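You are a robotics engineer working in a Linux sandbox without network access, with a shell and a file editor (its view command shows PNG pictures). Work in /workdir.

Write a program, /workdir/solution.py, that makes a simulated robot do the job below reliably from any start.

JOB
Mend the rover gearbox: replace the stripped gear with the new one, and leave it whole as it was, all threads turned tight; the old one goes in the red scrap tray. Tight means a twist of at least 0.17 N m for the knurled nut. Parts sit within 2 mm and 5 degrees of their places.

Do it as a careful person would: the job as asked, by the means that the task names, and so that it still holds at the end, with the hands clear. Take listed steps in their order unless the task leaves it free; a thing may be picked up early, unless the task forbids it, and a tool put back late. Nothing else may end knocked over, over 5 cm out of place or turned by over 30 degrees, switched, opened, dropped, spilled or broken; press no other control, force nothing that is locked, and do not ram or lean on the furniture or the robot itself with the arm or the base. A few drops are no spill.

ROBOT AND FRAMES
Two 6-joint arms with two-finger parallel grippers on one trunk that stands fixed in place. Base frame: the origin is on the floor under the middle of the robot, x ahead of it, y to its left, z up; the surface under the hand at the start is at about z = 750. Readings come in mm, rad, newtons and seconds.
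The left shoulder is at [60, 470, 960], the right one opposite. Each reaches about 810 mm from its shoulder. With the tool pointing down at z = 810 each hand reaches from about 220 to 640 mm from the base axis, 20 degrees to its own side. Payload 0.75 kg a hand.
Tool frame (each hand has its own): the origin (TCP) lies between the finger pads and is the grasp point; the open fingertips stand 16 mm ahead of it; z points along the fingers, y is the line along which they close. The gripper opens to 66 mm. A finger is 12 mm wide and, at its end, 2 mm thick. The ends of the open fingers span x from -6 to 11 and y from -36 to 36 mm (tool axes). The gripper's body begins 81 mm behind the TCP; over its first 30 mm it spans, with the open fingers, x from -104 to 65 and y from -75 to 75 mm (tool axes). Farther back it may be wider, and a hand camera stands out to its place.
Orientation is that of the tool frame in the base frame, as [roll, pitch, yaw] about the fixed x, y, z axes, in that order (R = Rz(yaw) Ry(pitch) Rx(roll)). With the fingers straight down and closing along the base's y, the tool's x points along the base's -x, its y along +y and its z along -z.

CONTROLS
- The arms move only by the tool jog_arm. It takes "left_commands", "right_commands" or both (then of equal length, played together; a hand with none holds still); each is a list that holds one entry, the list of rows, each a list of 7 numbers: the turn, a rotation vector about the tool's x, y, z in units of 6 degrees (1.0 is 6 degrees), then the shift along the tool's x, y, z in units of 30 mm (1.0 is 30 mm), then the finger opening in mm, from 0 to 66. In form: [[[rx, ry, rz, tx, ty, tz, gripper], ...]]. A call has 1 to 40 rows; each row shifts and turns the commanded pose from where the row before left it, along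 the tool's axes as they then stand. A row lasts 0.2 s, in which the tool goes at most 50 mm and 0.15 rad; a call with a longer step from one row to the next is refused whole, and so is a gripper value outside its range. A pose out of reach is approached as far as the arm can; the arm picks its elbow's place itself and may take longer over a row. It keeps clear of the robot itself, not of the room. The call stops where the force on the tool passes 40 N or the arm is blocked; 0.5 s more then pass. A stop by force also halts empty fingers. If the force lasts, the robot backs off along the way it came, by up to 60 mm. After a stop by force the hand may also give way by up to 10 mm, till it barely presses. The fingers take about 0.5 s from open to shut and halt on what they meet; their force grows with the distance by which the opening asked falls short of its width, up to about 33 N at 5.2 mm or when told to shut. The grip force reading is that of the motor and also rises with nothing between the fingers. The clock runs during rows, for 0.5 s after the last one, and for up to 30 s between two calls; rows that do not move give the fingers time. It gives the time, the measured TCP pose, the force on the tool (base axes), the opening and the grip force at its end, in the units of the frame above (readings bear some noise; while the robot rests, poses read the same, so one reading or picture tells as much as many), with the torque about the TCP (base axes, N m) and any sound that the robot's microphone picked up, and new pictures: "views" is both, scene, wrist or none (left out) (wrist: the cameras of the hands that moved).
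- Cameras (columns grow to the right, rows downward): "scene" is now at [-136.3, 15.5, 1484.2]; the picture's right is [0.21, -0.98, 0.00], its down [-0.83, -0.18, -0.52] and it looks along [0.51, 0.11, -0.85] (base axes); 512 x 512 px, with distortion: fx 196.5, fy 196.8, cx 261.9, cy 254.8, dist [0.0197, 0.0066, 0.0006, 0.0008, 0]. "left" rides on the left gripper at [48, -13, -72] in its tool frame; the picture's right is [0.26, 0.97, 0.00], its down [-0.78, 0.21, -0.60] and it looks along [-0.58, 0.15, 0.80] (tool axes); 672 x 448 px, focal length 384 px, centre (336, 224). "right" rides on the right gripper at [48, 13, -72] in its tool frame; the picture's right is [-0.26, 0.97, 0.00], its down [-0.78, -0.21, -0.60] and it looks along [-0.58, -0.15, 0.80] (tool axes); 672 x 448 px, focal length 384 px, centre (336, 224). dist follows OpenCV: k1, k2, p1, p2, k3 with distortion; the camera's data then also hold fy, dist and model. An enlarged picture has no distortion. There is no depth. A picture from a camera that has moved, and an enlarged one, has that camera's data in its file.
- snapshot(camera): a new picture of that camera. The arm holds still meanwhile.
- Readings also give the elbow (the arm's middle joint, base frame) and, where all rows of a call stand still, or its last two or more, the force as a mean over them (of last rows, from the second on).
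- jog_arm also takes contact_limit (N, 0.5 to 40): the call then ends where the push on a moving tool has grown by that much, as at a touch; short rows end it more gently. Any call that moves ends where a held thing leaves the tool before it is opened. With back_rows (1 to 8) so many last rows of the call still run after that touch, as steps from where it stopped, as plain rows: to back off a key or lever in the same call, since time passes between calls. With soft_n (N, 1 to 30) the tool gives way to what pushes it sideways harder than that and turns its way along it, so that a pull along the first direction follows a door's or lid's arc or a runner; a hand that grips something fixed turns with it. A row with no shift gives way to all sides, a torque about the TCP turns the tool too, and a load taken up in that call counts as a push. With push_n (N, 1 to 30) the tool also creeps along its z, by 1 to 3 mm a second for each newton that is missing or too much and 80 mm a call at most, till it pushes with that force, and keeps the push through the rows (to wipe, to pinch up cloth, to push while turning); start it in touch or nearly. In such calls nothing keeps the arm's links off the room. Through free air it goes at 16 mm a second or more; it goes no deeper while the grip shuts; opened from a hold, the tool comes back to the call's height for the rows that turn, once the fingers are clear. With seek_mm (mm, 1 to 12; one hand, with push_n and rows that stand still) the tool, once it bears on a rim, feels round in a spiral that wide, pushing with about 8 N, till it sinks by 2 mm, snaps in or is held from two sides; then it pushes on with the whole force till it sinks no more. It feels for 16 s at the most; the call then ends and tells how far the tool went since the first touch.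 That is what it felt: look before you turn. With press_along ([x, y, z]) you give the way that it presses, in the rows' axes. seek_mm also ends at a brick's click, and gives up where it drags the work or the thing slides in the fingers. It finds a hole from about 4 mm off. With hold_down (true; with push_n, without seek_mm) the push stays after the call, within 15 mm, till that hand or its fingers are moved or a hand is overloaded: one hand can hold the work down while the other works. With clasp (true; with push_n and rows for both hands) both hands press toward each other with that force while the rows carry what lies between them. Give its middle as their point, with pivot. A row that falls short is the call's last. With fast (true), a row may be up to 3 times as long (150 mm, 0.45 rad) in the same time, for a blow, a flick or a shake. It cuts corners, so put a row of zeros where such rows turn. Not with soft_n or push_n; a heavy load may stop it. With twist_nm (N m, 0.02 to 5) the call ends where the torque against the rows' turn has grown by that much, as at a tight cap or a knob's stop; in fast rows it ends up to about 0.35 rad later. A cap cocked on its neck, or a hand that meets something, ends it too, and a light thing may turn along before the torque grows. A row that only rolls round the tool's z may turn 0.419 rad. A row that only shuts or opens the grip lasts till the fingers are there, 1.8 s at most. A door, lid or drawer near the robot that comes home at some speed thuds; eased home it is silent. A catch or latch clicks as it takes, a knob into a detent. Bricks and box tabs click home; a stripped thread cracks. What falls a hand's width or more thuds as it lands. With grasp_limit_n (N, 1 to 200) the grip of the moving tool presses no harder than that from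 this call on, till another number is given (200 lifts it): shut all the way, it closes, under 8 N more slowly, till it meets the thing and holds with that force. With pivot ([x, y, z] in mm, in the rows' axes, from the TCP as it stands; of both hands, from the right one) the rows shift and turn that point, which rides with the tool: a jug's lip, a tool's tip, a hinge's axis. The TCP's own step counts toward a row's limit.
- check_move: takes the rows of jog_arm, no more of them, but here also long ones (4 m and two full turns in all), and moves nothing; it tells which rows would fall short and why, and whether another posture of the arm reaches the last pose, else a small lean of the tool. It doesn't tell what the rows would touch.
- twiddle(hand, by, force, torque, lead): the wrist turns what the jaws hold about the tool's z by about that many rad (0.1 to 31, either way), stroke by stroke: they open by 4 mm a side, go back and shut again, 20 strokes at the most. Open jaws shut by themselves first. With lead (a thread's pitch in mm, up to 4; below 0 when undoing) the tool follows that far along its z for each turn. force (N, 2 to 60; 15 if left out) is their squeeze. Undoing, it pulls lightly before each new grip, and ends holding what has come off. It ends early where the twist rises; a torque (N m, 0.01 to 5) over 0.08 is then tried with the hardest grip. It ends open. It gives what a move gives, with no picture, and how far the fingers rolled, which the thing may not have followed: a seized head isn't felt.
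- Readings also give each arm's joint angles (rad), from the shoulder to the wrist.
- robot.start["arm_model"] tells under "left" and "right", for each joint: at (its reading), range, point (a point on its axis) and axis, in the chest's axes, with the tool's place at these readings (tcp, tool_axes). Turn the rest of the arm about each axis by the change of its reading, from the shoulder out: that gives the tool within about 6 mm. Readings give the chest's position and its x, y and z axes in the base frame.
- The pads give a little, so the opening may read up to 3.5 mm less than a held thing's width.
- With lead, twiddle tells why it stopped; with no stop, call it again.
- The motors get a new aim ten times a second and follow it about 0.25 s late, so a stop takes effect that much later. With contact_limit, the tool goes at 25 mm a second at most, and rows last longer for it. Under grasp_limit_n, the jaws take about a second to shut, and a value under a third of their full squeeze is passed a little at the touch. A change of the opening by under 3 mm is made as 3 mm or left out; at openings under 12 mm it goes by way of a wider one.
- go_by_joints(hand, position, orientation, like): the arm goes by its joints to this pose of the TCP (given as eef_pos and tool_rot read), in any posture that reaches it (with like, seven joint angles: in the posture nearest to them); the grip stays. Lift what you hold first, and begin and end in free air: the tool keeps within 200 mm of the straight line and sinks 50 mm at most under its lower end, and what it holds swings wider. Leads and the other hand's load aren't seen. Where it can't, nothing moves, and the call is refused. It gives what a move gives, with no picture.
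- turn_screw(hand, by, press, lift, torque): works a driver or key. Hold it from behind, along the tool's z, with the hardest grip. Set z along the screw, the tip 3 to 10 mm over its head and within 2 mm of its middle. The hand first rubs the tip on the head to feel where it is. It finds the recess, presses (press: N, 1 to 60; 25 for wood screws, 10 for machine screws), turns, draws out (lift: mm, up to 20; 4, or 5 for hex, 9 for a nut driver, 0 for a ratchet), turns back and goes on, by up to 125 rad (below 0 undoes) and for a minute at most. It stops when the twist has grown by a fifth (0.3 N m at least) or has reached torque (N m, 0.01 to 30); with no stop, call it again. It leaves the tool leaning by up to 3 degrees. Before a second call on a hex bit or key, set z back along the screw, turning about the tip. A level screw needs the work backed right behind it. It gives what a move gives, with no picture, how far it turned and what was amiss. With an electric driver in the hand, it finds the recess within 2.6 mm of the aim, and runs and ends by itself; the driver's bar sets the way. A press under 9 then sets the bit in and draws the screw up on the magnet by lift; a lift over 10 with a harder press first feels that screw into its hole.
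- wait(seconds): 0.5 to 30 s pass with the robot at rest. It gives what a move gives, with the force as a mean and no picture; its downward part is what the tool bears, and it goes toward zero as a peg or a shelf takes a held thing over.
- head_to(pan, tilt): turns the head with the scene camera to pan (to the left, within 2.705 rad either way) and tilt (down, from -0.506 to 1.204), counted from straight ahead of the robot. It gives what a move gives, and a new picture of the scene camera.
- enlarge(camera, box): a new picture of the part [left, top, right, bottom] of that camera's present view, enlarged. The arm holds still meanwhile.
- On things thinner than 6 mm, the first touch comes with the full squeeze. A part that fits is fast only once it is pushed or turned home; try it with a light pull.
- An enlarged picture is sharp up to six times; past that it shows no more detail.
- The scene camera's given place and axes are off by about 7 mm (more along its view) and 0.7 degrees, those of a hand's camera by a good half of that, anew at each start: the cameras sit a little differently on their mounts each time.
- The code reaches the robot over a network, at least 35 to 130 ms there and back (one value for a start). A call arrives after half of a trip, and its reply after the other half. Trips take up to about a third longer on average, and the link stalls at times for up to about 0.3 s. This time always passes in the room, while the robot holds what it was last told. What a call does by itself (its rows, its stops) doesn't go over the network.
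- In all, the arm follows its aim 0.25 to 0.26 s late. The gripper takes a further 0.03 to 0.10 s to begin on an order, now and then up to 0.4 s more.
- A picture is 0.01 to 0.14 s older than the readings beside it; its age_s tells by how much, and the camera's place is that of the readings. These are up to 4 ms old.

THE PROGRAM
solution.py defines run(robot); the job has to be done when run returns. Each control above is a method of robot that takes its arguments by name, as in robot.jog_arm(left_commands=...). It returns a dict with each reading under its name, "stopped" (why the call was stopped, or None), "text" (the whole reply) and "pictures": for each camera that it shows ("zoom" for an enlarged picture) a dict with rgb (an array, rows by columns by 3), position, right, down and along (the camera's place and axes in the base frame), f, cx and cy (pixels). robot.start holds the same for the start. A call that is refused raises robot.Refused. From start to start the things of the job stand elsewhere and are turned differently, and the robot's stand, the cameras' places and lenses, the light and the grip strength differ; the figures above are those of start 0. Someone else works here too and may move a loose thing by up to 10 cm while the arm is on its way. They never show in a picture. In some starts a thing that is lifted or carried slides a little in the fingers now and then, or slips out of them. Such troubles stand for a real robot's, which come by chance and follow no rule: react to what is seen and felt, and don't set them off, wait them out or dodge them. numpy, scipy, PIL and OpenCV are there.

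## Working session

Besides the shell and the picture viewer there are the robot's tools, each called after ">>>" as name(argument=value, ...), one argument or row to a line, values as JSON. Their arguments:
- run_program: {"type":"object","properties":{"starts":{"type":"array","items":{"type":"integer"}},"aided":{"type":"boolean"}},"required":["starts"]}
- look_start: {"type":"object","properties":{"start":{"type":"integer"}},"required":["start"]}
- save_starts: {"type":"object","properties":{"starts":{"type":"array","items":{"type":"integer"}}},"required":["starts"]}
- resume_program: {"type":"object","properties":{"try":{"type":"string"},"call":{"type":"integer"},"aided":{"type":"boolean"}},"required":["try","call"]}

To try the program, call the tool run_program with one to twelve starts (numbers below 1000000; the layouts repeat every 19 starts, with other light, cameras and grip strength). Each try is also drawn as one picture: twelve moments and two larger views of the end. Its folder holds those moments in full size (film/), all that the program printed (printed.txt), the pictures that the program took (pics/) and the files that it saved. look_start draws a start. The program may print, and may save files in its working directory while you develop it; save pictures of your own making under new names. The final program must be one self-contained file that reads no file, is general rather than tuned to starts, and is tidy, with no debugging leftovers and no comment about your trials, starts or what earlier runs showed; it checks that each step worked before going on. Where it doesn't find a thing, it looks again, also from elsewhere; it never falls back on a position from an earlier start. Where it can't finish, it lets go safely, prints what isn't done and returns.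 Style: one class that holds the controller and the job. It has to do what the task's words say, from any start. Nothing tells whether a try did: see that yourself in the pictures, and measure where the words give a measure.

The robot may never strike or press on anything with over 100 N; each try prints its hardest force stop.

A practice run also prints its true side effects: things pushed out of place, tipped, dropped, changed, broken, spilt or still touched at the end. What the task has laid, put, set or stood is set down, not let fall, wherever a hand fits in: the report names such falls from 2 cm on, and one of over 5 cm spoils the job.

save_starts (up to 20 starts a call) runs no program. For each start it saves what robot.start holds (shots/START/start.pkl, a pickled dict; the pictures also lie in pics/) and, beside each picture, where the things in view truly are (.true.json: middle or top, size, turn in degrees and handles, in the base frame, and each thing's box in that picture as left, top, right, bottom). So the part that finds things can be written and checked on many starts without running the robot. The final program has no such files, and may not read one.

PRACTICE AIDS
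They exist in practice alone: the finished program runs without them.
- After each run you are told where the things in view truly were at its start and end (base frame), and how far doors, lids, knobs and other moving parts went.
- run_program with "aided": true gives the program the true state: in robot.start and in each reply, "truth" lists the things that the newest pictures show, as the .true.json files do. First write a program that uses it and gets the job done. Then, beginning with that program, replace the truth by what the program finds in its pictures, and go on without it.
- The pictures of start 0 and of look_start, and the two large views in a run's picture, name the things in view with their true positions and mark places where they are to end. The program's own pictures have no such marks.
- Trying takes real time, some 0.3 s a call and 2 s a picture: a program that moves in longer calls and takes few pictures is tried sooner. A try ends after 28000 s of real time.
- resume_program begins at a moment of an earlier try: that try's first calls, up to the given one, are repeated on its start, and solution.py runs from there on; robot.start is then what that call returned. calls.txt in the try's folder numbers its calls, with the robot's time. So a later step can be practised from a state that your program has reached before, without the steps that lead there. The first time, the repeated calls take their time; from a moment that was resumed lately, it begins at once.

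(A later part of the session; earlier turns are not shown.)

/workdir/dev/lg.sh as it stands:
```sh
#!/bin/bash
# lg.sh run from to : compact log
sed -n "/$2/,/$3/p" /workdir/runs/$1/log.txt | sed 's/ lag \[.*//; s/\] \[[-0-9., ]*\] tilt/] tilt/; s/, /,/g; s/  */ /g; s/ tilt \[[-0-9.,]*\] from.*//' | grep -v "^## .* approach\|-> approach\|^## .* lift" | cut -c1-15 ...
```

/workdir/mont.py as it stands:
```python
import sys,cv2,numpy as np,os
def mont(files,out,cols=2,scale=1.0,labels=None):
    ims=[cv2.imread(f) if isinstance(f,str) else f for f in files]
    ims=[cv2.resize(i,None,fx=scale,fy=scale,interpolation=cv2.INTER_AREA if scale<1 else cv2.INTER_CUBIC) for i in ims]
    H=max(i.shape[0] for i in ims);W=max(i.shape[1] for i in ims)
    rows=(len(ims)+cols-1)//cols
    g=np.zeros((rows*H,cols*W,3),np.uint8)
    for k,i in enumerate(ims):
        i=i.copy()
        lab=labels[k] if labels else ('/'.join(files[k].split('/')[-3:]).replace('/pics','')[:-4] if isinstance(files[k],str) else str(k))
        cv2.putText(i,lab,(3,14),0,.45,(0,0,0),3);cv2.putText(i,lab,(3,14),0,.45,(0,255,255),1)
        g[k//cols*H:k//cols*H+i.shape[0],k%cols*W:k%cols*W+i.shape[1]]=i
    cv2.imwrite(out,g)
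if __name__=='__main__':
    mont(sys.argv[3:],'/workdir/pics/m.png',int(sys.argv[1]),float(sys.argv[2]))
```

View /workdir/start0/pics/000_scene.png

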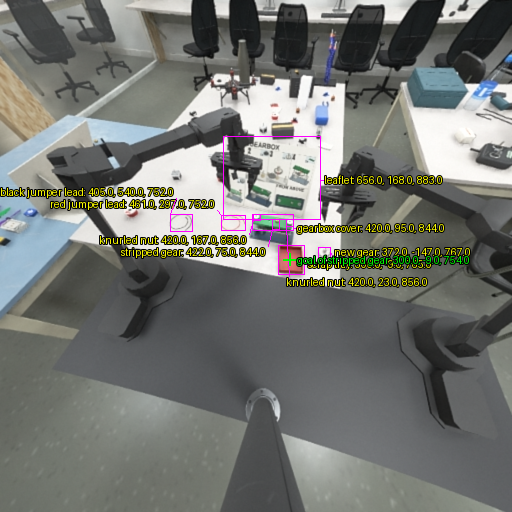

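```bash
cd /workdir && sed -n '28,160p' runs/014_start7/log.txt | sed 's/ lag \[.*\] t/ t/; s/, /,/g; s/  */ /g' | grep -v "^## .* approach\|-> approach" | cut -c1-190
```

```text
23 jog17 l [0.4,72.0,119.8] miss [0.3,-0.4,-2.2] [-0.0,-0.3,-0.9] tilt [0.2,0.1] yaw 126.2 gap 23.7 F [0.1,-0.5,5.2] -0.07 t 38.3
24 jog17 l [-0.8,72.4,118.7] miss [-0.9,-0.0,-3.2] [0.1,0.1,0.3] tilt [-0.2,0.2] yaw 149.4 gap 34.7 F [-0.6,0.9,1.5] 0.04 t 42.5
25 jog17 l [-0.4,72.2,118.8] miss [-0.6,-0.3,-3.2] [0.1,0.0,-0.7] tilt [-0.1,0.1] yaw 126.4 gap 23.7 F [-0.6,0.2,2.8] -0.09 t 46.7
26 jog17 l [-0.1,72.8,118.7] miss [-0.1,0.3,-3.2] [0.2,-0.1,0.6] tilt [0.0,0.3] yaw 149.7 gap 34.5 F [-2.4,2.2,0.6] 0.03 t 50.9
27 jog17 l [-0.7,73.2,119.1] miss [-0.9,0.8,-3.0] [0.1,0.3,-0.7] tilt [-0.4,0.2] yaw 126.5 gap 23.2 F [-3.5,1.3,4.6] -0.08 t 55.0
28 jog17 l [0.2,72.4,119.1] miss [0.1,-0.0,-2.9] [-0.0,0.1,0.2] tilt [-0.2,0.1] yaw 149.3 gap 35.2 F [-0.7,0.4,0.1] 0.06 t 59.1
29 jog17 l [-0.3,72.1,119.7] miss [-0.4,-0.4,-2.3] [0.1,0.1,-0.4] tilt [-0.2,0.2] yaw 126.7 gap 23.5 F [-1.1,1.7,5.6] -0.08 t 63.4
30 jog17 l [0.2,72.1,119.6] miss [0.1,-0.3,-2.3] [0.1,-0.1,0.5] tilt [-0.0,0.2] yaw 149.6 gap 34.5 F [-0.4,0.7,0.1] 0.07 t 67.6
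31 jog17 l [0.4,71.5,120.5] miss [0.3,-0.9,-1.5] [0.0,-0.0,-0.6] tilt [-0.0,0.1] yaw 126.5 gap 23.7 F [0.9,0.2,1.7] -0.03 t 71.8
32 jog17 l [-0.6,72.7,120.2] miss [-0.7,0.3,-1.8] [0.4,0.2,0.5] tilt [-0.3,0.4] yaw 149.6 gap 34.7 F [-2.4,1.7,-0.5] 0.03 t 76.0
33 jog17 l [-0.1,73.2,121.1] miss [-0.2,0.7,-0.9] [0.3,0.3,-0.8] tilt [-0.4,0.4] yaw 126.4 gap 23.7 F [-2.0,2.8,6.2] -0.07 t 80.1
34 jog17 l [1.1,73.1,121.0] miss [1.1,0.7,-0.9] [0.3,-0.0,0.7] tilt [-0.1,0.4] yaw 149.8 gap 34.7 F [-0.6,0.2,0.2] 0.08 t 84.3
35 jog17 l [0.6,71.4,121.6] miss [0.5,-1.1,-0.4] [0.1,0.0,-0.7] tilt [-0.1,0.1] yaw 126.4 gap 23.2 F [-0.8,1.4,-0.7] -0.03 t 88.5
## 35 lift ['left','','']
36 jog5 l [1.0,71.1,132.2] miss [-3.8,2.9,-17.4] [1.0,1.3,-0.3] tilt [0.1,-0.0] yaw 126.1 gap 23.2 F [0.6,-0.2,-2.3] 0.05 t 90.0
## -> lift 10.537822535182272
## 36 lift ['left','']
37 jog4 l [1.4,70.8,144.7] miss [-3.4,2.6,-18.5] [1.2,1.6,-0.0] tilt [0.1,0.1] yaw 126.1 gap 23.2 F [-0.1,-0.4,-1.4] 0.06 t 91.4
## -> lift 12.551039957333614
38 jog8 l [3.1,70.4,148.0] miss [-2.0,2.5,-15.3] [1.1,1.1,0.5] tilt [0.7,-0.2] yaw -41.5 gap 23.2 F [1.5,-1.4,-1.7] 0.04 t 93.6
39 hold left nut OK 26 0.66 grip point [-0.22,-0.01,7.64] moved [0.59,-0.13,-0.31] tilt [-0.3,-0.1] turned [-0.0,0.2,0.0]
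 truth [([3.0,71.0,132.0],-58.0,1),([0.0,-72.0,99.0],-90.0,0)]
39 sight l OK 72 0.45 [0.05,0.13,0.08] [-0.1,0.1,0.0] maha 0.7
CHECK held_l call 39 t 93.6
## screw_on left nut
40 jog29 l [-0.3,72.7,147.0] miss [-0.4,0.9,0.7] [-0.1,-0.1,-0.4] tilt [-0.0,0.2] yaw 122.6 gap 23.2 F [1.1,-0.2,1.8] -0.06 t 100.2
41 hold left nut OK 22 0.55 grip point [-0.04,-0.1,6.93] moved [0.19,-0.09,-0.71] tilt [0.4,-0.1] turned [-0.0,-0.7,0.0]
 truth [([0.0,73.0,131.0],106.0,1),([0.0,-72.0,99.0],-90.0,0)]
41 sight l -- 27 0.58 [0.1,0.08,0.14] [0.5,0.9,0.2] maha 0.3
42 jog5 l [-0.3,72.1,127.3] miss [-0.2,0.2,0.7] [-0.2,-0.5,-0.2] tilt [0.8,-0.5] yaw 122.8 gap 23.2 F [0.4,-1.0,0.2] -0.03 t 102.0
43 hold left nut OK 29 0.72 grip point [-0.01,-0.1,7.0] moved [0.02,0.0,0.07] tilt [0.2,-0.1] turned [-0.0,0.2,-0.0]
 truth [([0.0,72.0,112.0],107.0,0),([0.0,-72.0,99.0],-90.0,0)]
43 sight l OK 30 0.61 [0.13,-0.02,0.05] [-0.4,0.3,-0.2] maha 0.2
44 jog6 l [0.8,71.8,126.0] miss [0.9,-0.2,0.3] [-0.0,-0.3,-0.2] tilt [0.6,-0.2] yaw 122.8 gap 23.2 F [-1.5,0.9,0.5] 0.04 t 104.2
45 jog6 l [-0.8,71.7,126.0] miss [-0.7,-0.2,0.3] [-0.1,-0.4,-0.2] tilt [0.6,-0.2] yaw 122.8 gap 23.2 F [-0.2,-1.3,1.2] 0.04 t 105.9
46 jog6 l [-0.7,71.7,125.5] miss [-0.6,-0.2,-0.2] [-0.0,-0.3,-0.2] tilt [0.5,-0.1] yaw 122.8 gap 23.2 F [-1.3,0.9,1.0] 0.02 t 107.7
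47 jog6 l [0.2,72.3,125.6] miss [0.3,0.3,-0.1] [-0.1,-0.4,-0.1] tilt [0.6,-0.2] yaw 123.0 gap 23.2 F [0.7,-0.3,0.6] 0.07 t 109.5
48 jog6 l [0.3,72.2,125.7] miss [0.4,0.3,0.0] [-0.2,-0.5,-0.1] tilt [0.7,-0.3] yaw 123.0 gap 23.2 F [0.9,0.1,0.8] 0.0 t 111.2
CHECK over_l call 48 t 111.2
## 48 lower ['left',[-0.1,72.0,120.7],'']
49 jog2 l [-0.1,72.5,120.5] miss [0.0,0.5,-1.2] [-0.1,-0.4,-0.1] tilt [0.6,-0.2] yaw 123.0 gap 23.2 F [0.9,-0.1,4.3] -0.01 t 112.2
50 jog2 l [0.2,72.2,120.5] miss [0.3,0.3,1.8] [-0.1,-0.5,-0.1] tilt [0.7,-0.3] yaw 123.0 gap 23.2 F [-0.8,0.1,7.0] 0.0 t 113.1
## -> lower -0.208556939944188
51 hold left nut OK 28 0.7 grip point [-0.05,-0.11,7.05] moved [-0.04,-0.01,0.04] tilt [0.3,-0.2] turned [-0.0,-0.1,-0.0]
 truth [([0.0,72.0,105.0],107.0,0),([0.0,-72.0,99.0],-90.0,0)]
51 sight l OK 32 0.63 [0.06,0.02,-0.0] [-0.5,0.0,0.1] maha 0.3
 nut at [0.23,72.3,104.96] tilt [-0.4,0.1]
52 jog4 l [-0.2,72.1,120.4] miss [-0.1,0.2,1.5] [-0.2,-0.3,0.7] tilt [0.6,-0.3] yaw 73.4 gap 23.2 F [-0.2,0.9,8.7] 0.06 t 114.8
53 jog5 l [-0.1,71.5,120.5] miss [-0.3,-0.1,1.5] [-0.3,-0.3,0.7] tilt [0.6,-0.5] yaw 16.1 gap 23.2 F [-2.7,3.2,6.3] 0.09 t 116.4
54 jog5 l [0.1,71.6,120.5] miss [-0.1,0.2,1.5] [-0.2,-0.3,0.8] tilt [0.7,-0.5] yaw -41.1 gap 23.2 F [-1.4,1.6,3.5] 0.06 t 117.9
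55 hold left nut OK 30 0.75 grip point [-0.26,0.01,7.17] moved [-0.21,0.12,0.12] tilt [-0.7,-0.1] turned [0.0,1.0,-0.0]
 truth [([0.0,72.0,104.0],-57.0,0),([0.0,-72.0,99.0],-90.0,0)]
55 sight l OK 76 0.63 [0.06,0.15,-0.03] [-0.2,0.5,-0.3] maha 0.7
 nut at [0.35,71.62,104.72] tilt [-0.2,-0.1]
56 jog5 l [0.3,72.7,120.2] miss [0.5,1.0,1.5] [-0.2,-0.3,0.5] tilt [0.6,-0.4] yaw -98.7 gap 23.2 F [-1.4,1.6,4.6] 0.06 t 119.7
57 jog5 l [0.2,72.7,119.4] miss [0.6,0.9,0.8] [-0.2,-0.3,0.7] tilt [0.5,-0.3] yaw -155.8 gap 23.2 F [-4.0,2.3,4.2] 0.04 t 121.3
58 jog4 l [-0.1,72.6,119.4] miss [0.4,0.6,0.8] [-0.3,-0.2,0.8] tilt [0.4,-0.4] yaw 149.8 gap 23.2 F [-2.7,1.4,3.3] 0.04 t 122.7
59 hold left nut OK 30 0.74 grip point [-0.16,0.01,6.94] moved [0.11,-0.0,-0.23] tilt [0.3,-0.1] turned [0.0,-1.0,0.0]
 truth [([0.0,72.0,104.0],134.0,0),([0.0,-72.0,99.0],-90.0,0)]
59 sight l OK 43 0.67 [-0.01,-0.09,-0.19] [-0.1,-0.3,-0.1] maha 0.8
 nut at [-0.2,72.4,103.93] tilt [-0.1,0.3]
CHECK started_l call 59 t 122.7
60 jog10 l [0.2,73.4,115.7] miss [0.0,1.8,-3.2] [0.1,-0.1,-0.8] tilt [0.5,-0.2] yaw -42.7 gap 35.2 F [0.6,-0.7,0.1] -0.01 t 125.7
61 sight l OK 78 0.6 [-0.02,0.03,0.12] [-0.2,-0.5,0.1] maha 0.9
61 fit left nut OK 39 0.79 [0.4,72.2,104.0] yaw 0.0 tilt [0.1,0.1] from [0.0,72.0,103.9]
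 truth [([0.0,72.0,104.0],134.0,0),([0.0,-72.0,99.0],-90.0,0)]
62 jog8 l [0.1,76.0,114.9] miss [0.5,4.1,-3.7] [0.2,0.1,-0.4] tilt [0.1,0.0] yaw 126.7 gap 35.2 F [0.0,-0.7,2.3] -0.08 t 128.0
63 jog17 l [-2.0,72.6,114.9] miss [-1.5,0.8,-3.7] [-0.0,0.1,0.5] tilt [0.1,-0.1] yaw 149.6 gap 23.2 F [-0.5,-0.1,1.1] 0.17 t 132.4
64 jog10 l [-1.9,72.3,115.8] miss [-2.0,0.8,-3.1] [0.4,0.2,-0.9] tilt [0.1,0.1] yaw -42.8 gap 35.2 F [-1.5,1.4,0.4] -0.02 t 135.2
65 sight l OK 80 0.63 [0.0,0.02,-0.05] [-0.1,-0.0,0.4] maha 0.3
65 fit left nut OK 40 0.8 [0.3,71.9,102.8] yaw 0.0 tilt [0.1,-0.1] from [0.4,72.2,103.1]
 truth [([0.0,72.0,103.0],164.0,0),([0.0,-72.0,99.0],-90.0,0)]
66 jog8 l [-2.6,71.9,115.9] miss [-2.2,-0.0,-2.8] [0.2,0.3,-1.0] tilt [-0.1,0.1] yaw 126.1 gap 35.2 F [-4.2,2.6,1.0] -0.04 t 137.6
67 jog17 l [-1.5,72.6,115.4] miss [-1.0,0.8,-3.2] [0.3,0.2,0.6] tilt [-0.0,0.1] yaw 149.6 gap 23.5 F [-1.2,0.2,1.9] 0.09 t 141.7
68 jog10 l [-1.4,72.7,116.9] miss [-1.5,1.2,-2.1] [0.4,0.5,-1.0] tilt [-0.2,0.2] yaw -42.8 gap 35.4 F [-1.9,1.8,-0.1] -0.08 t 144.3
69 sight l OK 77 0.6 [0.0,0.02,0.2] [0.3,0.3,-0.2] maha 1.0
69 fit left nut OK 42 0.83 [0.0,71.7,102.3] yaw -0.0 tilt [-0.1,-0.1] from [0.3,71.9,101.9]
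 truth [([0.0,72.0,102.0],-171.0,0),([0.0,-72.0,99.0],-90.0,0)]
70 jog8 l [-0.4,71.9,117.4] miss [0.0,0.0,-1.3] [0.1,0.1,-0.6] tilt [0.1,0.0] yaw 126.5 gap 35.4 F [-0.6,1.6,0.9] 0.0 t 146.8
71 jog17 l [-1.7,72.3,115.8] miss [-1.2,0.5,-2.8] [0.3,0.5,0.0] tilt [-0.3,0.2] yaw 149.0 gap 23.7 F [-2.1,1.5,-0.1] 0.01 t 151.1
72 jog10 l [0.3,71.4,119.3] miss [0.2,-0.1,0.3] [0.4,0.4,-1.2] tilt [-0.1,0.1] yaw -43.1 gap 34.7 F [-1.4,1.6,-0.9] -0.03 t 153.9
73 sight l OK 76 0.57 [0.04,0.01,0.06] [0.3,0.5,0.1] maha 0.3
73 fit left nut OK 40 0.81 [-0.0,71.5,101.3] yaw -0.0 tilt [-0.2,-0.1] from [0.0,71.7,101.4]
 truth [([0.0,72.0,101.0],-148.0,0),([0.0,-72.0,99.0],-90.0,0)]
74 jog8 l [1.0,72.7,119.0] miss [1.4,0.7,0.3] [0.4,0.2,-0.7] tilt [0.0,0.3] yaw 126.4 gap 34.7 F [-1.8,2.2,-0.2] -0.05 t 156.3
75 jog17 l [0.1,71.9,118.4] miss [0.6,0.1,-0.2] [0.4,0.2,0.6] tilt [-0.0,0.3] yaw 149.6 gap 23.7 F [-0.8,-0.6,0.6] 0.06 t 160.4
76 jog10 l [0.7,71.3,118.7] miss [0.5,-0.4,-0.2] [0.3,0.2,-1.0] tilt [0.1,-0.0] yaw -42.9 gap 34.7 F [0.3,-0.8,1.5] -0.05 t 163.4
77 sight l OK 78 0.58 [0.01,-0.02,0.08] [0.4,0.1,-0.3] maha 0.4
77 fit left nut OK 39 0.78 [-0.1,71.8,100.6] yaw -0.0 tilt [-0.1,-0.0] from [-0.0,71.5,100.4]
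 truth [([0.0,72.0,100.0],-125.0,0),([0.0,-72.0,99.0],-90.0,0)]
78 jog8 l [-0.1,71.2,118.4] miss [0.3,-0.7,-0.2] [0.2,0.3,-1.0] tilt [-0.1,0.1] yaw 126.1 gap 34.7 F [0.3,-0.3,0.2] -0.04 t 166.0
CHECK near_l call 78 t 166.0
79 jog2 l [0.3,70.7,119.0] miss [0.7,-1.2,0.3] [0.1,0.2,-0.7] tilt [-0.0,-0.1] yaw 126.4 gap 23.7 F [-0.9,1.1,0.7] -0.02 t 167.7
80 jog3 l [0.3,70.7,119.0] miss [0.7,-1.2,0.3] [0.1,0.2,-0.7] tilt [-0.0,-0.1] yaw 126.4 gap 23.7 F [-1.6,0.9,-0.4] -0.03 t 168.9
81 jog2 l [0.3,70.9,119.1] miss [0.5,-1.1,0.3] [0.1,0.3,0.3] tilt [-0.0,-0.0] yaw 99.2 gap 23.7 F [-2.3,0.0,-0.3] 0.08 t 170.0
82 jog2 l [0.0,71.3,118.1] miss [0.0,-0.7,-0.7] [0.2,0.5,0.3] tilt [-0.2,0.1] yaw 71.1 gap 23.7 F [-3.3,1.0,0.0] 0.0 t 170.9
83 jog2 l [-1.0,70.9,118.2] miss [-1.2,-1.0,-0.7] [0.4,0.7,0.1] tilt [-0.3,0.2] yaw 42.7 gap 23.7 F [0.4,-0.3,2.2] 0.07 t 171.9
84 jog2 l [-0.5,71.7,118.3] miss [-0.7,-0.1,-0.7] [0.4,0.7,0.6] tilt [-0.4,0.2] yaw 15.1 gap 23.7 F [-2.8,1.6,2.1] 0.06 t 172.8
85 jog2 l [-0.9,72.7,117.7] miss [-1.2,1.0,-1.3] [0.7,0.8,0.3] tilt [-0.4,0.4] yaw -13.4 gap 23.7 F [-3.3,2.1,2.4] 0.06 t 173.8
86 jog2 l [-0.7,72.9,117.7] miss [-1.0,1.3,-1.2] [0.8,0.7,0.3] tilt [-0.4,0.5] yaw -41.5 gap 23.7 F [-0.7,0.1,3.1] 0.06 t 174.8
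87 jog2 l [-0.4,72.9,117.6] miss [-0.4,1.3,-1.2] [0.8,0.6,0.6] tilt [-0.3,0.5] yaw -69.5 gap 23.7 F [0.2,1.1,1.2] 0.09 t 175.7
88 jog2 l [0.2,73.6,117.5] miss [0.4,2.0,-1.2] [0.7,0.5,0.7] tilt [-0.3,0.5] yaw -97.6 gap 23.7 F [-1.3,0.3,0.7] 0.12 t 176.7
89 jog2 l [0.4,72.8,117.4] miss [0.8,1.2,-1.3] [0.5,0.4,0.3] tilt [-0.2,0.3] yaw -126.1 gap 23.7 F [-0.2,-0.2,-0.7] 0.09 t 177.8
90 jog2 l [0.6,72.6,117.4] miss [1.1,1.0,-1.3] [0.4,0.3,0.5] tilt [-0.1,0.3] yaw -154.1 gap 23.7 F [-1.8,1.7,-0.7] 0.07 t 178.7
91 jog2 l [0.8,72.0,117.9] miss [1.3,0.3,-0.7] [0.3,0.3,0.3] tilt [-0.1,0.1] yaw 177.5 gap 23.7 F [1.4,-0.7,-0.3] 0.05 t 179.7
92 jog2 l [0.8,71.7,117.9] miss [1.3,-0.1,-0.7] [0.2,0.3,0.7] tilt [-0.1,0.0] yaw 149.8 gap 23.7 F [0.8,-0.3,-0.1] 0.03 t 180.7
93 jog10 l [0.4,72.8,117.7] miss [0.2,1.2,-1.3] [0.5,0.6,-1.1] tilt [-0.2,0.2] yaw -43.0 gap 34.7 F [-1.6,1.3,-0.9] -0.04 t 183.4
94 sight l OK 76 0.58 [0.05,0.05,0.04] [-0.3,-0.1,-0.3] maha 0.3
94 fit left nut OK 41 0.81 [0.5,72.1,99.7] yaw -0.0 tilt [0.0,-0.1] from [-0.1,71.8,99.7]
 truth [([0.0,72.0,99.0],-102.0,0),([0.0,-72.0,99.0],-90.0,0)]
95 jog8 l [0.5,72.6,117.4] miss [0.9,0.7,-1.3] [0.4,0.4,-0.8] tilt [-0.2,0.2] yaw 126.3 gap 34.7 F [0.1,-0.5,-0.6] -0.05 t 185.8
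CHECK near_l call 95 t 185.8
96 jog2 l [0.1,72.1,117.4] miss [0.5,0.2,-1.3] [0.4,0.3,-0.3] tilt [-0.1,0.3] yaw 126.8 gap 23.7 F [1.3,-1.4,0.3] 0.02 t 187.6
97 jog3 l [0.2,72.0,117.4] miss [0.6,0.0,-1.3] [0.4,0.3,-0.3] tilt [-0.0,0.3] yaw 126.8 gap 23.7 F [0.8,-1.2,-0.7] 0.05 t 188.7
98 jog2 l [-0.3,72.1,116.9] miss [-0.1,0.1,-1.8] [0.4,0.4,0.0] tilt [-0.2,0.3] yaw 99.0 gap 23.7 F [-0.3,-0.5,-0.4] 0.06 t 189.7
99 jog2 l [-0.5,71.9,117.0] miss [-0.5,-0.1,-1.8] [0.3,0.5,0.1] tilt [-0.3,0.2] yaw 70.9 gap 23.7 F [0.5,-0.7,0.5] 0.08 t 190.9
100 jog2 l [-0.3,71.8,117.1] miss [-0.5,-0.1,-1.8] [0.3,0.5,0.2] tilt [-0.2,0.2] yaw 42.8 gap 23.7 F [0.9,-0.2,1.7] 0.05 t 192.0
101 jog2 l [-0.2,71.8,117.1] miss [-0.5,-0.1,-1.8] [0.3,0.5,0.4] tilt [-0.2,0.1] yaw 14.9 gap 23.7 F [-0.8,-0.5,0.6] 0.05 t 192.9
102 jog2 l [-0.2,71.7,117.1] miss [-0.5,-0.1,-1.8] [0.3,0.5,0.1] tilt [-0.2,0.1] yaw -13.5 gap 23.7 F [0.7,-0.2,0.4] 0.07 t 194.0
103 jog2 l [-1.6,73.8,116.5] miss [-1.8,2.2,-2.4] [0.7,1.0,0.2] tilt [-0.7,0.5] yaw -41.6 gap 24.4 F [-3.3,1.5,0.2] 0.13 t 195.4
104 jog2 l [-0.7,73.5,117.0] miss [-0.7,1.9,-1.8] [0.7,0.8,0.5] tilt [-0.5,0.4] yaw -69.6 gap 24.2 F [-2.8,1.2,-1.8] 0.16 t 197.1
105 sight l OK 67 0.7 [0.06,-0.1,-0.01] [-0.0,0.2,0.3] maha 0.6
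 truth [([0.0,72.0,99.0],106.0,0),([0.0,-72.0,99.0],-90.0,0)]
106 jog5 l [0.3,73.1,117.1] miss [0.1,1.3,-1.8] [0.5,0.6,-1.1] tilt [-0.2,0.3] yaw 14.3 gap 35.2 F [-2.2,1.3,0.1] -0.04 t 199.1
107 jog2 l [0.5,72.4,117.1] miss [0.3,0.6,-1.8] [0.3,0.5,-0.6] tilt [-0.2,0.1] yaw 14.9 gap 23.7 F [0.2,0.5,-1.0] -0.06 t 200.2
CHECK snug_l call 107 t 200.2
108 jog1 l [0.5,72.4,117.1] miss [0.3,0.6,-1.8] [0.3,0.5,0.7] tilt [-0.2,0.1] yaw 14.5 gap 23.7 F [1.0,-1.6,-0.8] 0.24 t 201.0
 roll -0.981 cmd -0.97 twist 0.24
109 jog1 l [0.5,72.4,117.1] miss [0.3,0.6,-1.8] [0.3,0.5,0.6] tilt [-0.1,0.1] yaw 12.6 gap 23.7 F [2.4,-1.8,1.2] 0.24 t 201.8
```

```bash
cd /workdir && sed -n '157,520p' runs/014_start7/log.txt | grep "  roll\|truth\|CHECK" | sed 's/, /,/g; s/  */ /g' | cut -c1-120 | awk '/roll/{printf "%s/%s ", $2,$6; next}{print ""; print}' | cut -c1-200 | grep -v '^$' | head -90
```

```text
CHECK snug_l call 107 t 200.2
-0.981/0.24 -0.948/0.24 -0.916/0.3 -0.887/0.24 
 truth [([0.0,72.0,99.0],103.0,0),([0.0,-72.0,99.0],-90.0,0)]
-0.855/0.23 -0.826/0.18 -0.796/0.16 -0.766/0.1 
 truth [([0.0,72.0,99.0],103.0,0),([0.0,-72.0,99.0],-90.0,0)]
-0.738/0.22 -0.7/0.17 -0.682/0.29 -0.651/0.33 
 truth [([0.0,72.0,99.0],101.0,0),([0.0,-72.0,99.0],-90.0,0)]
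-0.623/0.37 -0.597/0.39 -0.569/0.38 -0.529/0.38 
 truth [([0.0,72.0,99.0],96.0,0),([0.0,-72.0,99.0],-90.0,0)]
-0.506/0.46 -0.478/0.42 -0.445/0.45 -0.415/0.42 
 truth [([0.0,72.0,99.0],92.0,0),([0.0,-72.0,99.0],-90.0,0)]
-0.38/0.43 -0.353/0.39 -0.321/0.4 -0.29/0.27 
 truth [([0.0,72.0,99.0],92.0,0),([0.0,-72.0,99.0],-90.0,0)]
-0.265/0.41 -0.227/0.22 -0.201/0.18 -0.169/0.22 
 truth [([0.0,72.0,99.0],91.0,0),([0.0,-72.0,99.0],-90.0,0)]
-0.134/0.24 -0.106/0.27 -0.08/0.33 -0.047/0.34 
 truth [([0.0,72.0,99.0],91.0,0),([0.0,-72.0,99.0],-90.0,0)]
-0.016/0.36 0.014/0.34 0.038/0.35 0.061/0.45 
 truth [([0.0,72.0,99.0],90.0,0),([0.0,-72.0,99.0],-90.0,0)]
0.103/0.21 0.127/0.35 0.166/0.16 0.192/0.27 
 truth [([0.0,72.0,99.0],90.0,0),([0.0,-72.0,99.0],-90.0,0)]
 truth [([0.0,72.0,99.0],90.0,0),([0.0,-72.0,99.0],-90.0,0)]
 truth [([0.0,72.0,99.0],90.0,0),([0.0,-72.0,99.0],-90.0,0)]
 truth [([0.0,72.0,99.0],90.0,0),([0.0,-72.0,99.0],-90.0,0)]
 truth [([0.0,72.0,99.0],90.0,0),([4.0,-76.0,136.0],-100.0,9)]
CHECK held_r call 184 t 305.3
 truth [([0.0,72.0,99.0],90.0,0),([2.0,-72.0,132.0],65.0,6)]
 truth [([0.0,72.0,99.0],90.0,0),([0.0,-73.0,110.0],65.0,5)]
CHECK over_r call 192 t 321.7
 truth [([0.0,72.0,99.0],90.0,0),([0.0,-72.0,105.0],66.0,0)]
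 truth [([0.0,72.0,99.0],90.0,0),([0.0,-72.0,104.0],-99.0,0)]
 truth [([0.0,72.0,99.0],90.0,0),([0.0,-72.0,104.0],92.0,0)]
CHECK started_r call 203 t 333.1
 truth [([0.0,72.0,99.0],90.0,0),([0.0,-72.0,104.0],92.0,0)]
 truth [([0.0,72.0,99.0],90.0,0),([0.0,-72.0,103.0],122.0,0)]
 truth [([0.0,72.0,99.0],90.0,0),([0.0,-72.0,102.0],151.0,0)]
 truth [([0.0,72.0,99.0],90.0,0),([0.0,-72.0,101.0],-177.0,0)]
 truth [([0.0,72.0,99.0],90.0,0),([0.0,-72.0,100.0],-148.0,0)]
CHECK near_r call 222 t 376.7
 truth [([0.0,72.0,99.0],90.0,0),([0.0,-72.0,99.0],-116.0,0)]
CHECK near_r call 239 t 396.5
 truth [([0.0,72.0,99.0],90.0,0),([0.0,-72.0,99.0],63.0,0)]
CHECK near_r call 256 t 417.2
 truth [([0.0,72.0,99.0],90.0,0),([0.0,-72.0,99.0],60.0,0)]
CHECK snug_r call 266 t 430.8
-0.986/0.3 -0.955/0.36 
 truth [([0.0,72.0,99.0],90.0,0),([0.0,-72.0,99.0],58.0,0)]
```

```bash
cd /workdir && awk '/^--- 205 /,/^--- 206 /' runs/015_start3/trace.txt | cut -c1-300 | grep -v "^right\|chest\|elbow"; for r in runs/014_start*; do echo $r; grep -o "[lr] \[.*lag \[[^]]*\]" $r/log.txt | sed 's/\(.\) .*lag/\1/' | uniq | awk 'NR%9==0' | tr '\n' ' '; echo; done
cat > solution.py <<'EOF'
def run(robot):
    row = [0, 0, 0.41 / 0.10472, 0, 0, 0, 40]
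    back = [0, 0, -0.41 / 0.10472, 0, 0, 0, 40]
    def go(tag, rows, **o):
        try:
            r = robot.jog_arm(left_commands=[rows], **o)
            print(tag, r['t'], r['left_eef_pos'], r['left_joint angles'][-1], r['stopped'], r['left_wrist_torque'])
        except robot.Refused as e:
            print(tag, 'refused', str(e)[:200])
    go('still', [[0, 0, 0, 0, 0, 0, 40]] * 3)
    go('pivot', [row] * 6, pivot=[3, 0, 10])
    go('back', [back] * 6, pivot=[3, 0, 10], twist_nm=0.2)
    go('fast', [row] * 6, pivot=[3, 0, 10], fast=True)
    go('fastback', [back] * 6, pivot=[3, 0, 10], fast=True, twist_nm=0.2)
    go('plain', [row] * 6)
    go('plainback', [back] * 6, twist_nm=0.2)
    go('slow', [[0, 0, 0.6, 0, 0, 0, 40]] * 12, pivot=[3, 0, 10], twist_nm=0.12)
    go('slowback', [[0, 0, -0.6, 0, 0, 0, 40]] * 12, pivot=[3, 0, 10], twist_nm=0.06)
EOF
```

```text
--- 205 jog_arm {'left_commands': 3, 'push_n': 8, 'seek_mm': 5}
t: 388.6
left_eef_pos: [416.9, 72.9, 867.3]
left_tool_rot: [-3.133, 0.107, 2.264]
left_ft_force: [13.1, -10.7, 5.9]
left_mean force: [-1.22, 0.21, 8.26]
left_wrist_torque: [-0.05, -0.07, -0.05]
left_finger_gap: 13.8
left_grasp_force: 32.9
left_joint angles: [0.834, 0.651, 0.0, 1.248, 0.016, 1.14, -0.051]
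left joints allow a turn about the tool's z of: [2.967, -2.967]
the left tool went since the first touch: [-1.2, 1.1, 0.1]
head pan, tilt: [0.002, 0.951]
--- 206 snapshot {'camera': 'left'}
runs/014_start17
l [-1.4, 5.8, -5.9] r [-0.6, -2.5, -5.2] l [0.3, 3.9, -5.6] r [-4.2, -9.4, -12.3] 
runs/014_start2
r [1.8, -1.9, -2.8] r [0.8, -1.3, -4.7] 
runs/014_start3
l [-4.1, 4.0, -4.9] l [-2.6, 2.5, -6.9] r [1.6, -3.2, -7.0] l [-2.3, 3.0, -6.1] l [-0.9, 3.5, -7.6] l [-1.0, 3.7, -8.2] l [-0.8, 2.2, -9.8] 
runs/014_start7
l [-0.4, 3.2, -5.2] l [0.7, 2.4, -0.5] 
```

>>> run_program(
  starts=[0],
)

```text
start 0: the program ran to its end; ended at 19 s after 9 calls; force stops 0; side effects: none; picture: runs/016_start0/film.png
truly, at the start (base frame, mm): double gear middle [420.0, 110.0, 827.0], turned -90.0 degrees; new gear middle [372.0, -147.0, 767.0], turned -156.0 degrees; gearbox cover middle [420.0, 95.0, 844.0], turned -90.0 degrees; knurled nut middle [420.0, 167.0, 856.0], turned -90.0 degrees; knurled nut middle [420.0, 23.0, 856.0], turned -90.0 degrees; stripped gear middle [422.0, 75.0, 844.0], turned -90.0 degrees; red scrap tray top [300.0, -9.0, 754.0], turned 9.0 degrees; scrap tray middle [300.0, -9.0, 765.0], turned 9.0 degrees; red jumper lead middle [461.0, 297.0, 752.0]; leaflet middle [656.0, 168.0, 883.0], turned -92.0 degrees; black jumper lead middle [405.0, 540.0, 752.0]
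truly, at the end (base frame, mm): double gear middle [420.0, 110.0, 827.0], turned -90.0 degrees; new gear middle [372.0, -147.0, 767.0], turned -156.0 degrees; gearbox cover middle [420.0, 95.0, 844.0], turned -90.0 degrees; knurled nut middle [420.0, 167.0, 856.0], turned -90.0 degrees; knurled nut middle [420.0, 23.0, 856.0], turned -90.0 degrees; stripped gear middle [422.0, 75.0, 844.0], turned -90.0 degrees; red scrap tray top [300.0, -9.0, 754.0], turned 9.0 degrees; scrap tray middle [300.0, -9.0, 765.0], turned 9.0 degrees; red jumper lead middle [461.0, 297.0, 752.0]; leaflet middle [656.0, 168.0, 883.0], turned -92.0 degrees; black jumper lead middle [405.0, 540.0, 752.0]
still 1.4 [363.6, 205.2, 1047.7] 0.714 None [0.02, -0.04, 0.0]
pivot 3.2 [361.0, 202.4, 1045.5] -1.721 None [-0.01, -0.03, 0.01]
back 5.0 [362.2, 204.7, 1045.5] 0.7 None [0.05, -0.02, -0.07]
fast 6.7 [361.7, 202.5, 1045.5] -1.721 None [0.0, 0.05, 0.05]
fastback 8.5 [362.1, 204.8, 1045.7] 0.703 None [-0.01, -0.03, 0.0]
plain 10.3 [362.6, 204.8, 1045.9] -1.735 None [-0.01, 0.06, 0.06]
plainback 12.1 [362.4, 204.9, 1046.2] 0.702 None [0.08, 0.03, 0.01]
slow 15.1 [362.7, 204.8, 1047.6] -0.03 None [-0.02, -0.03, 0.03]
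slowback 18.9 [363.7, 204.2, 1047.7] 0.705 None [0.02, 0.02, -0.04]
```

```bash
cd /workdir && dev/lg.sh 014_start3 "CHECK open" "CHECK scrapped" | grep -v "^[0-9]* jog" | head -40; ls runs/014_start3/pics | head -80 | tr '\n' ' '; cat dev/vm.py
```

```text
CHECK open call 117 t 232.1
## 117 find ['scrap tray']
120 fit scrap tray OK 66 0.52 [43.5,-226.2,-8.4] yaw 7.1
 truth [([38.0,-225.0,0.0],-173.0,0)]
## 120 plan ['old gear',[43.5,-226.2,-4.4]]
## -> ('right',20.1) 0.2 s
## 120 take ['right','old gear',[11.8,0.0,35.4]]
122 sight r -- 17 0.42 [0.09,0.02,0.14] [-0.2,0.6,0.9] maha 0.4
122 fit old gear OK 47 0.52 [0.4,-20.7,76.6] yaw 7.4
 truth [([2.0,-20.0,76.5],-90.0,0)]
125 sight r -- 25 0.57 [0.17,-0.1,0.29] [-2.1,1.2,2.2] maha 0.9
125 fit old gear OK 63 0.52 [0.6,-22.1,76.9] yaw 7.2
 truth [([2.0,-20.0,76.5],-90.0,0)]
131 hold old gear OK 49 0.55 grip point [1.42,-0.15,8.5] moved [0.07,-0.15,-0.38] tilt [-20.5,-0.4] turned [-0.1,0.9,0.6]
 truth [([1.0,-22.0,108.5],-91.0,0)]
131 sight r -- 20 0.56 [-0.0,0.03,0.13] [-1.4,0.5,-0.2] maha 0.2
## 131 set_down ['right',[43.5,-226.2,-4.4]]
133 hold old gear OK 50 0.56 grip point [1.48,-0.17,8.39] moved [0.07,-0.02,-0.11] tilt [-20.4,-0.5] turned [-0.1,-0.1,-0.1]
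 truth [([50.0,-221.0,32.5],-135.0,1)]
133 sight r -- 0 0.0 [0.0,0.0,0.0] [0.0,0.0,0.0] maha 0.0
## 134 lower ['right',[41.8,-226.2,31.0],'']
## -> lower 10.966493986244899
## 135 let_go ['right','']
138 sight r -- 0 0.0 [0.0,0.0,0.0] [0.0,0.0,0.0] maha 0.0
138 fit old gear OK 62 0.62 [46.6,-223.0,7.1] yaw -38.7
 truth [([53.0,-219.0,3.5],-136.0,0)]
CHECK scrapped call 138 t 263.9
000_left.json 000_left.png 000_right.json 000_right.png 000_scene.json 000_scene.png 004_scene.json 004_scene.png 005_zoom.json 005_zoom.png 006_zoom.json 006_zoom.png 008_right.json 008_right.png 011_right.json 011_right.png 015_left.json 015_left.png 017_left.json 017_left.png 019_zoom.json 019_zoom.png 020_zoom.json 020_zoom.png 022_zoom.json 022_zoom.png 024_left.json 024_left.png 028_left.json 028_left.png 059_left.json 059_left.png 061_left.json 061_left.png 072_left.json 072_left.png 075_zoom.json 075_zoom.png 078_left.json 078_left.png 081_left.json 081_left.png 107_left.json 107_left.png 109_left.json 109_left.png 119_left.json 119_left.png 122_zoom.json 122_zoom.png 125_left.json 125_left.png 128_left.json 128_left.png 135_left.json 135_left.png 137_left.json 137_left.png 144_left.json 144_left.png 148_zoom.json 148_zoom.png 150_right.json 150_right.png 153_right.json 153_right.png 160_right.json 160_right.png 162_right.json 162_right.png 168_right.json 168_right.png 172_left.json 172_left.png 174_left.json 174_left.png 177_left.json 177_left.png 179_left.json 179_left.png import sys,pickle,cv2
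sys.path[:0]=['/workdir']
from mont import mont
ims=[];lab=[]
for a in sys.argv[3:]:
    if not a.isdigit(): run=a;continue
    r=pickle.load(open(f'/workdir/runs/{run}/v{int(a):04d}.pkl','rb'))['reply'];ims.append(list(r['pictures'].values())[-1]['rgb'][:,:,::-1].copy());lab.append(run[4:]+' '+a)
mont(ims,'/workdir/pics/m.png',int(sys.argv[1]),float(sys.argv[2]),lab)
```

```bash
cd /workdir && python3 dev/vm.py 2 0.75 014_start3 133 138 131 120
```

```text
(no output)
```

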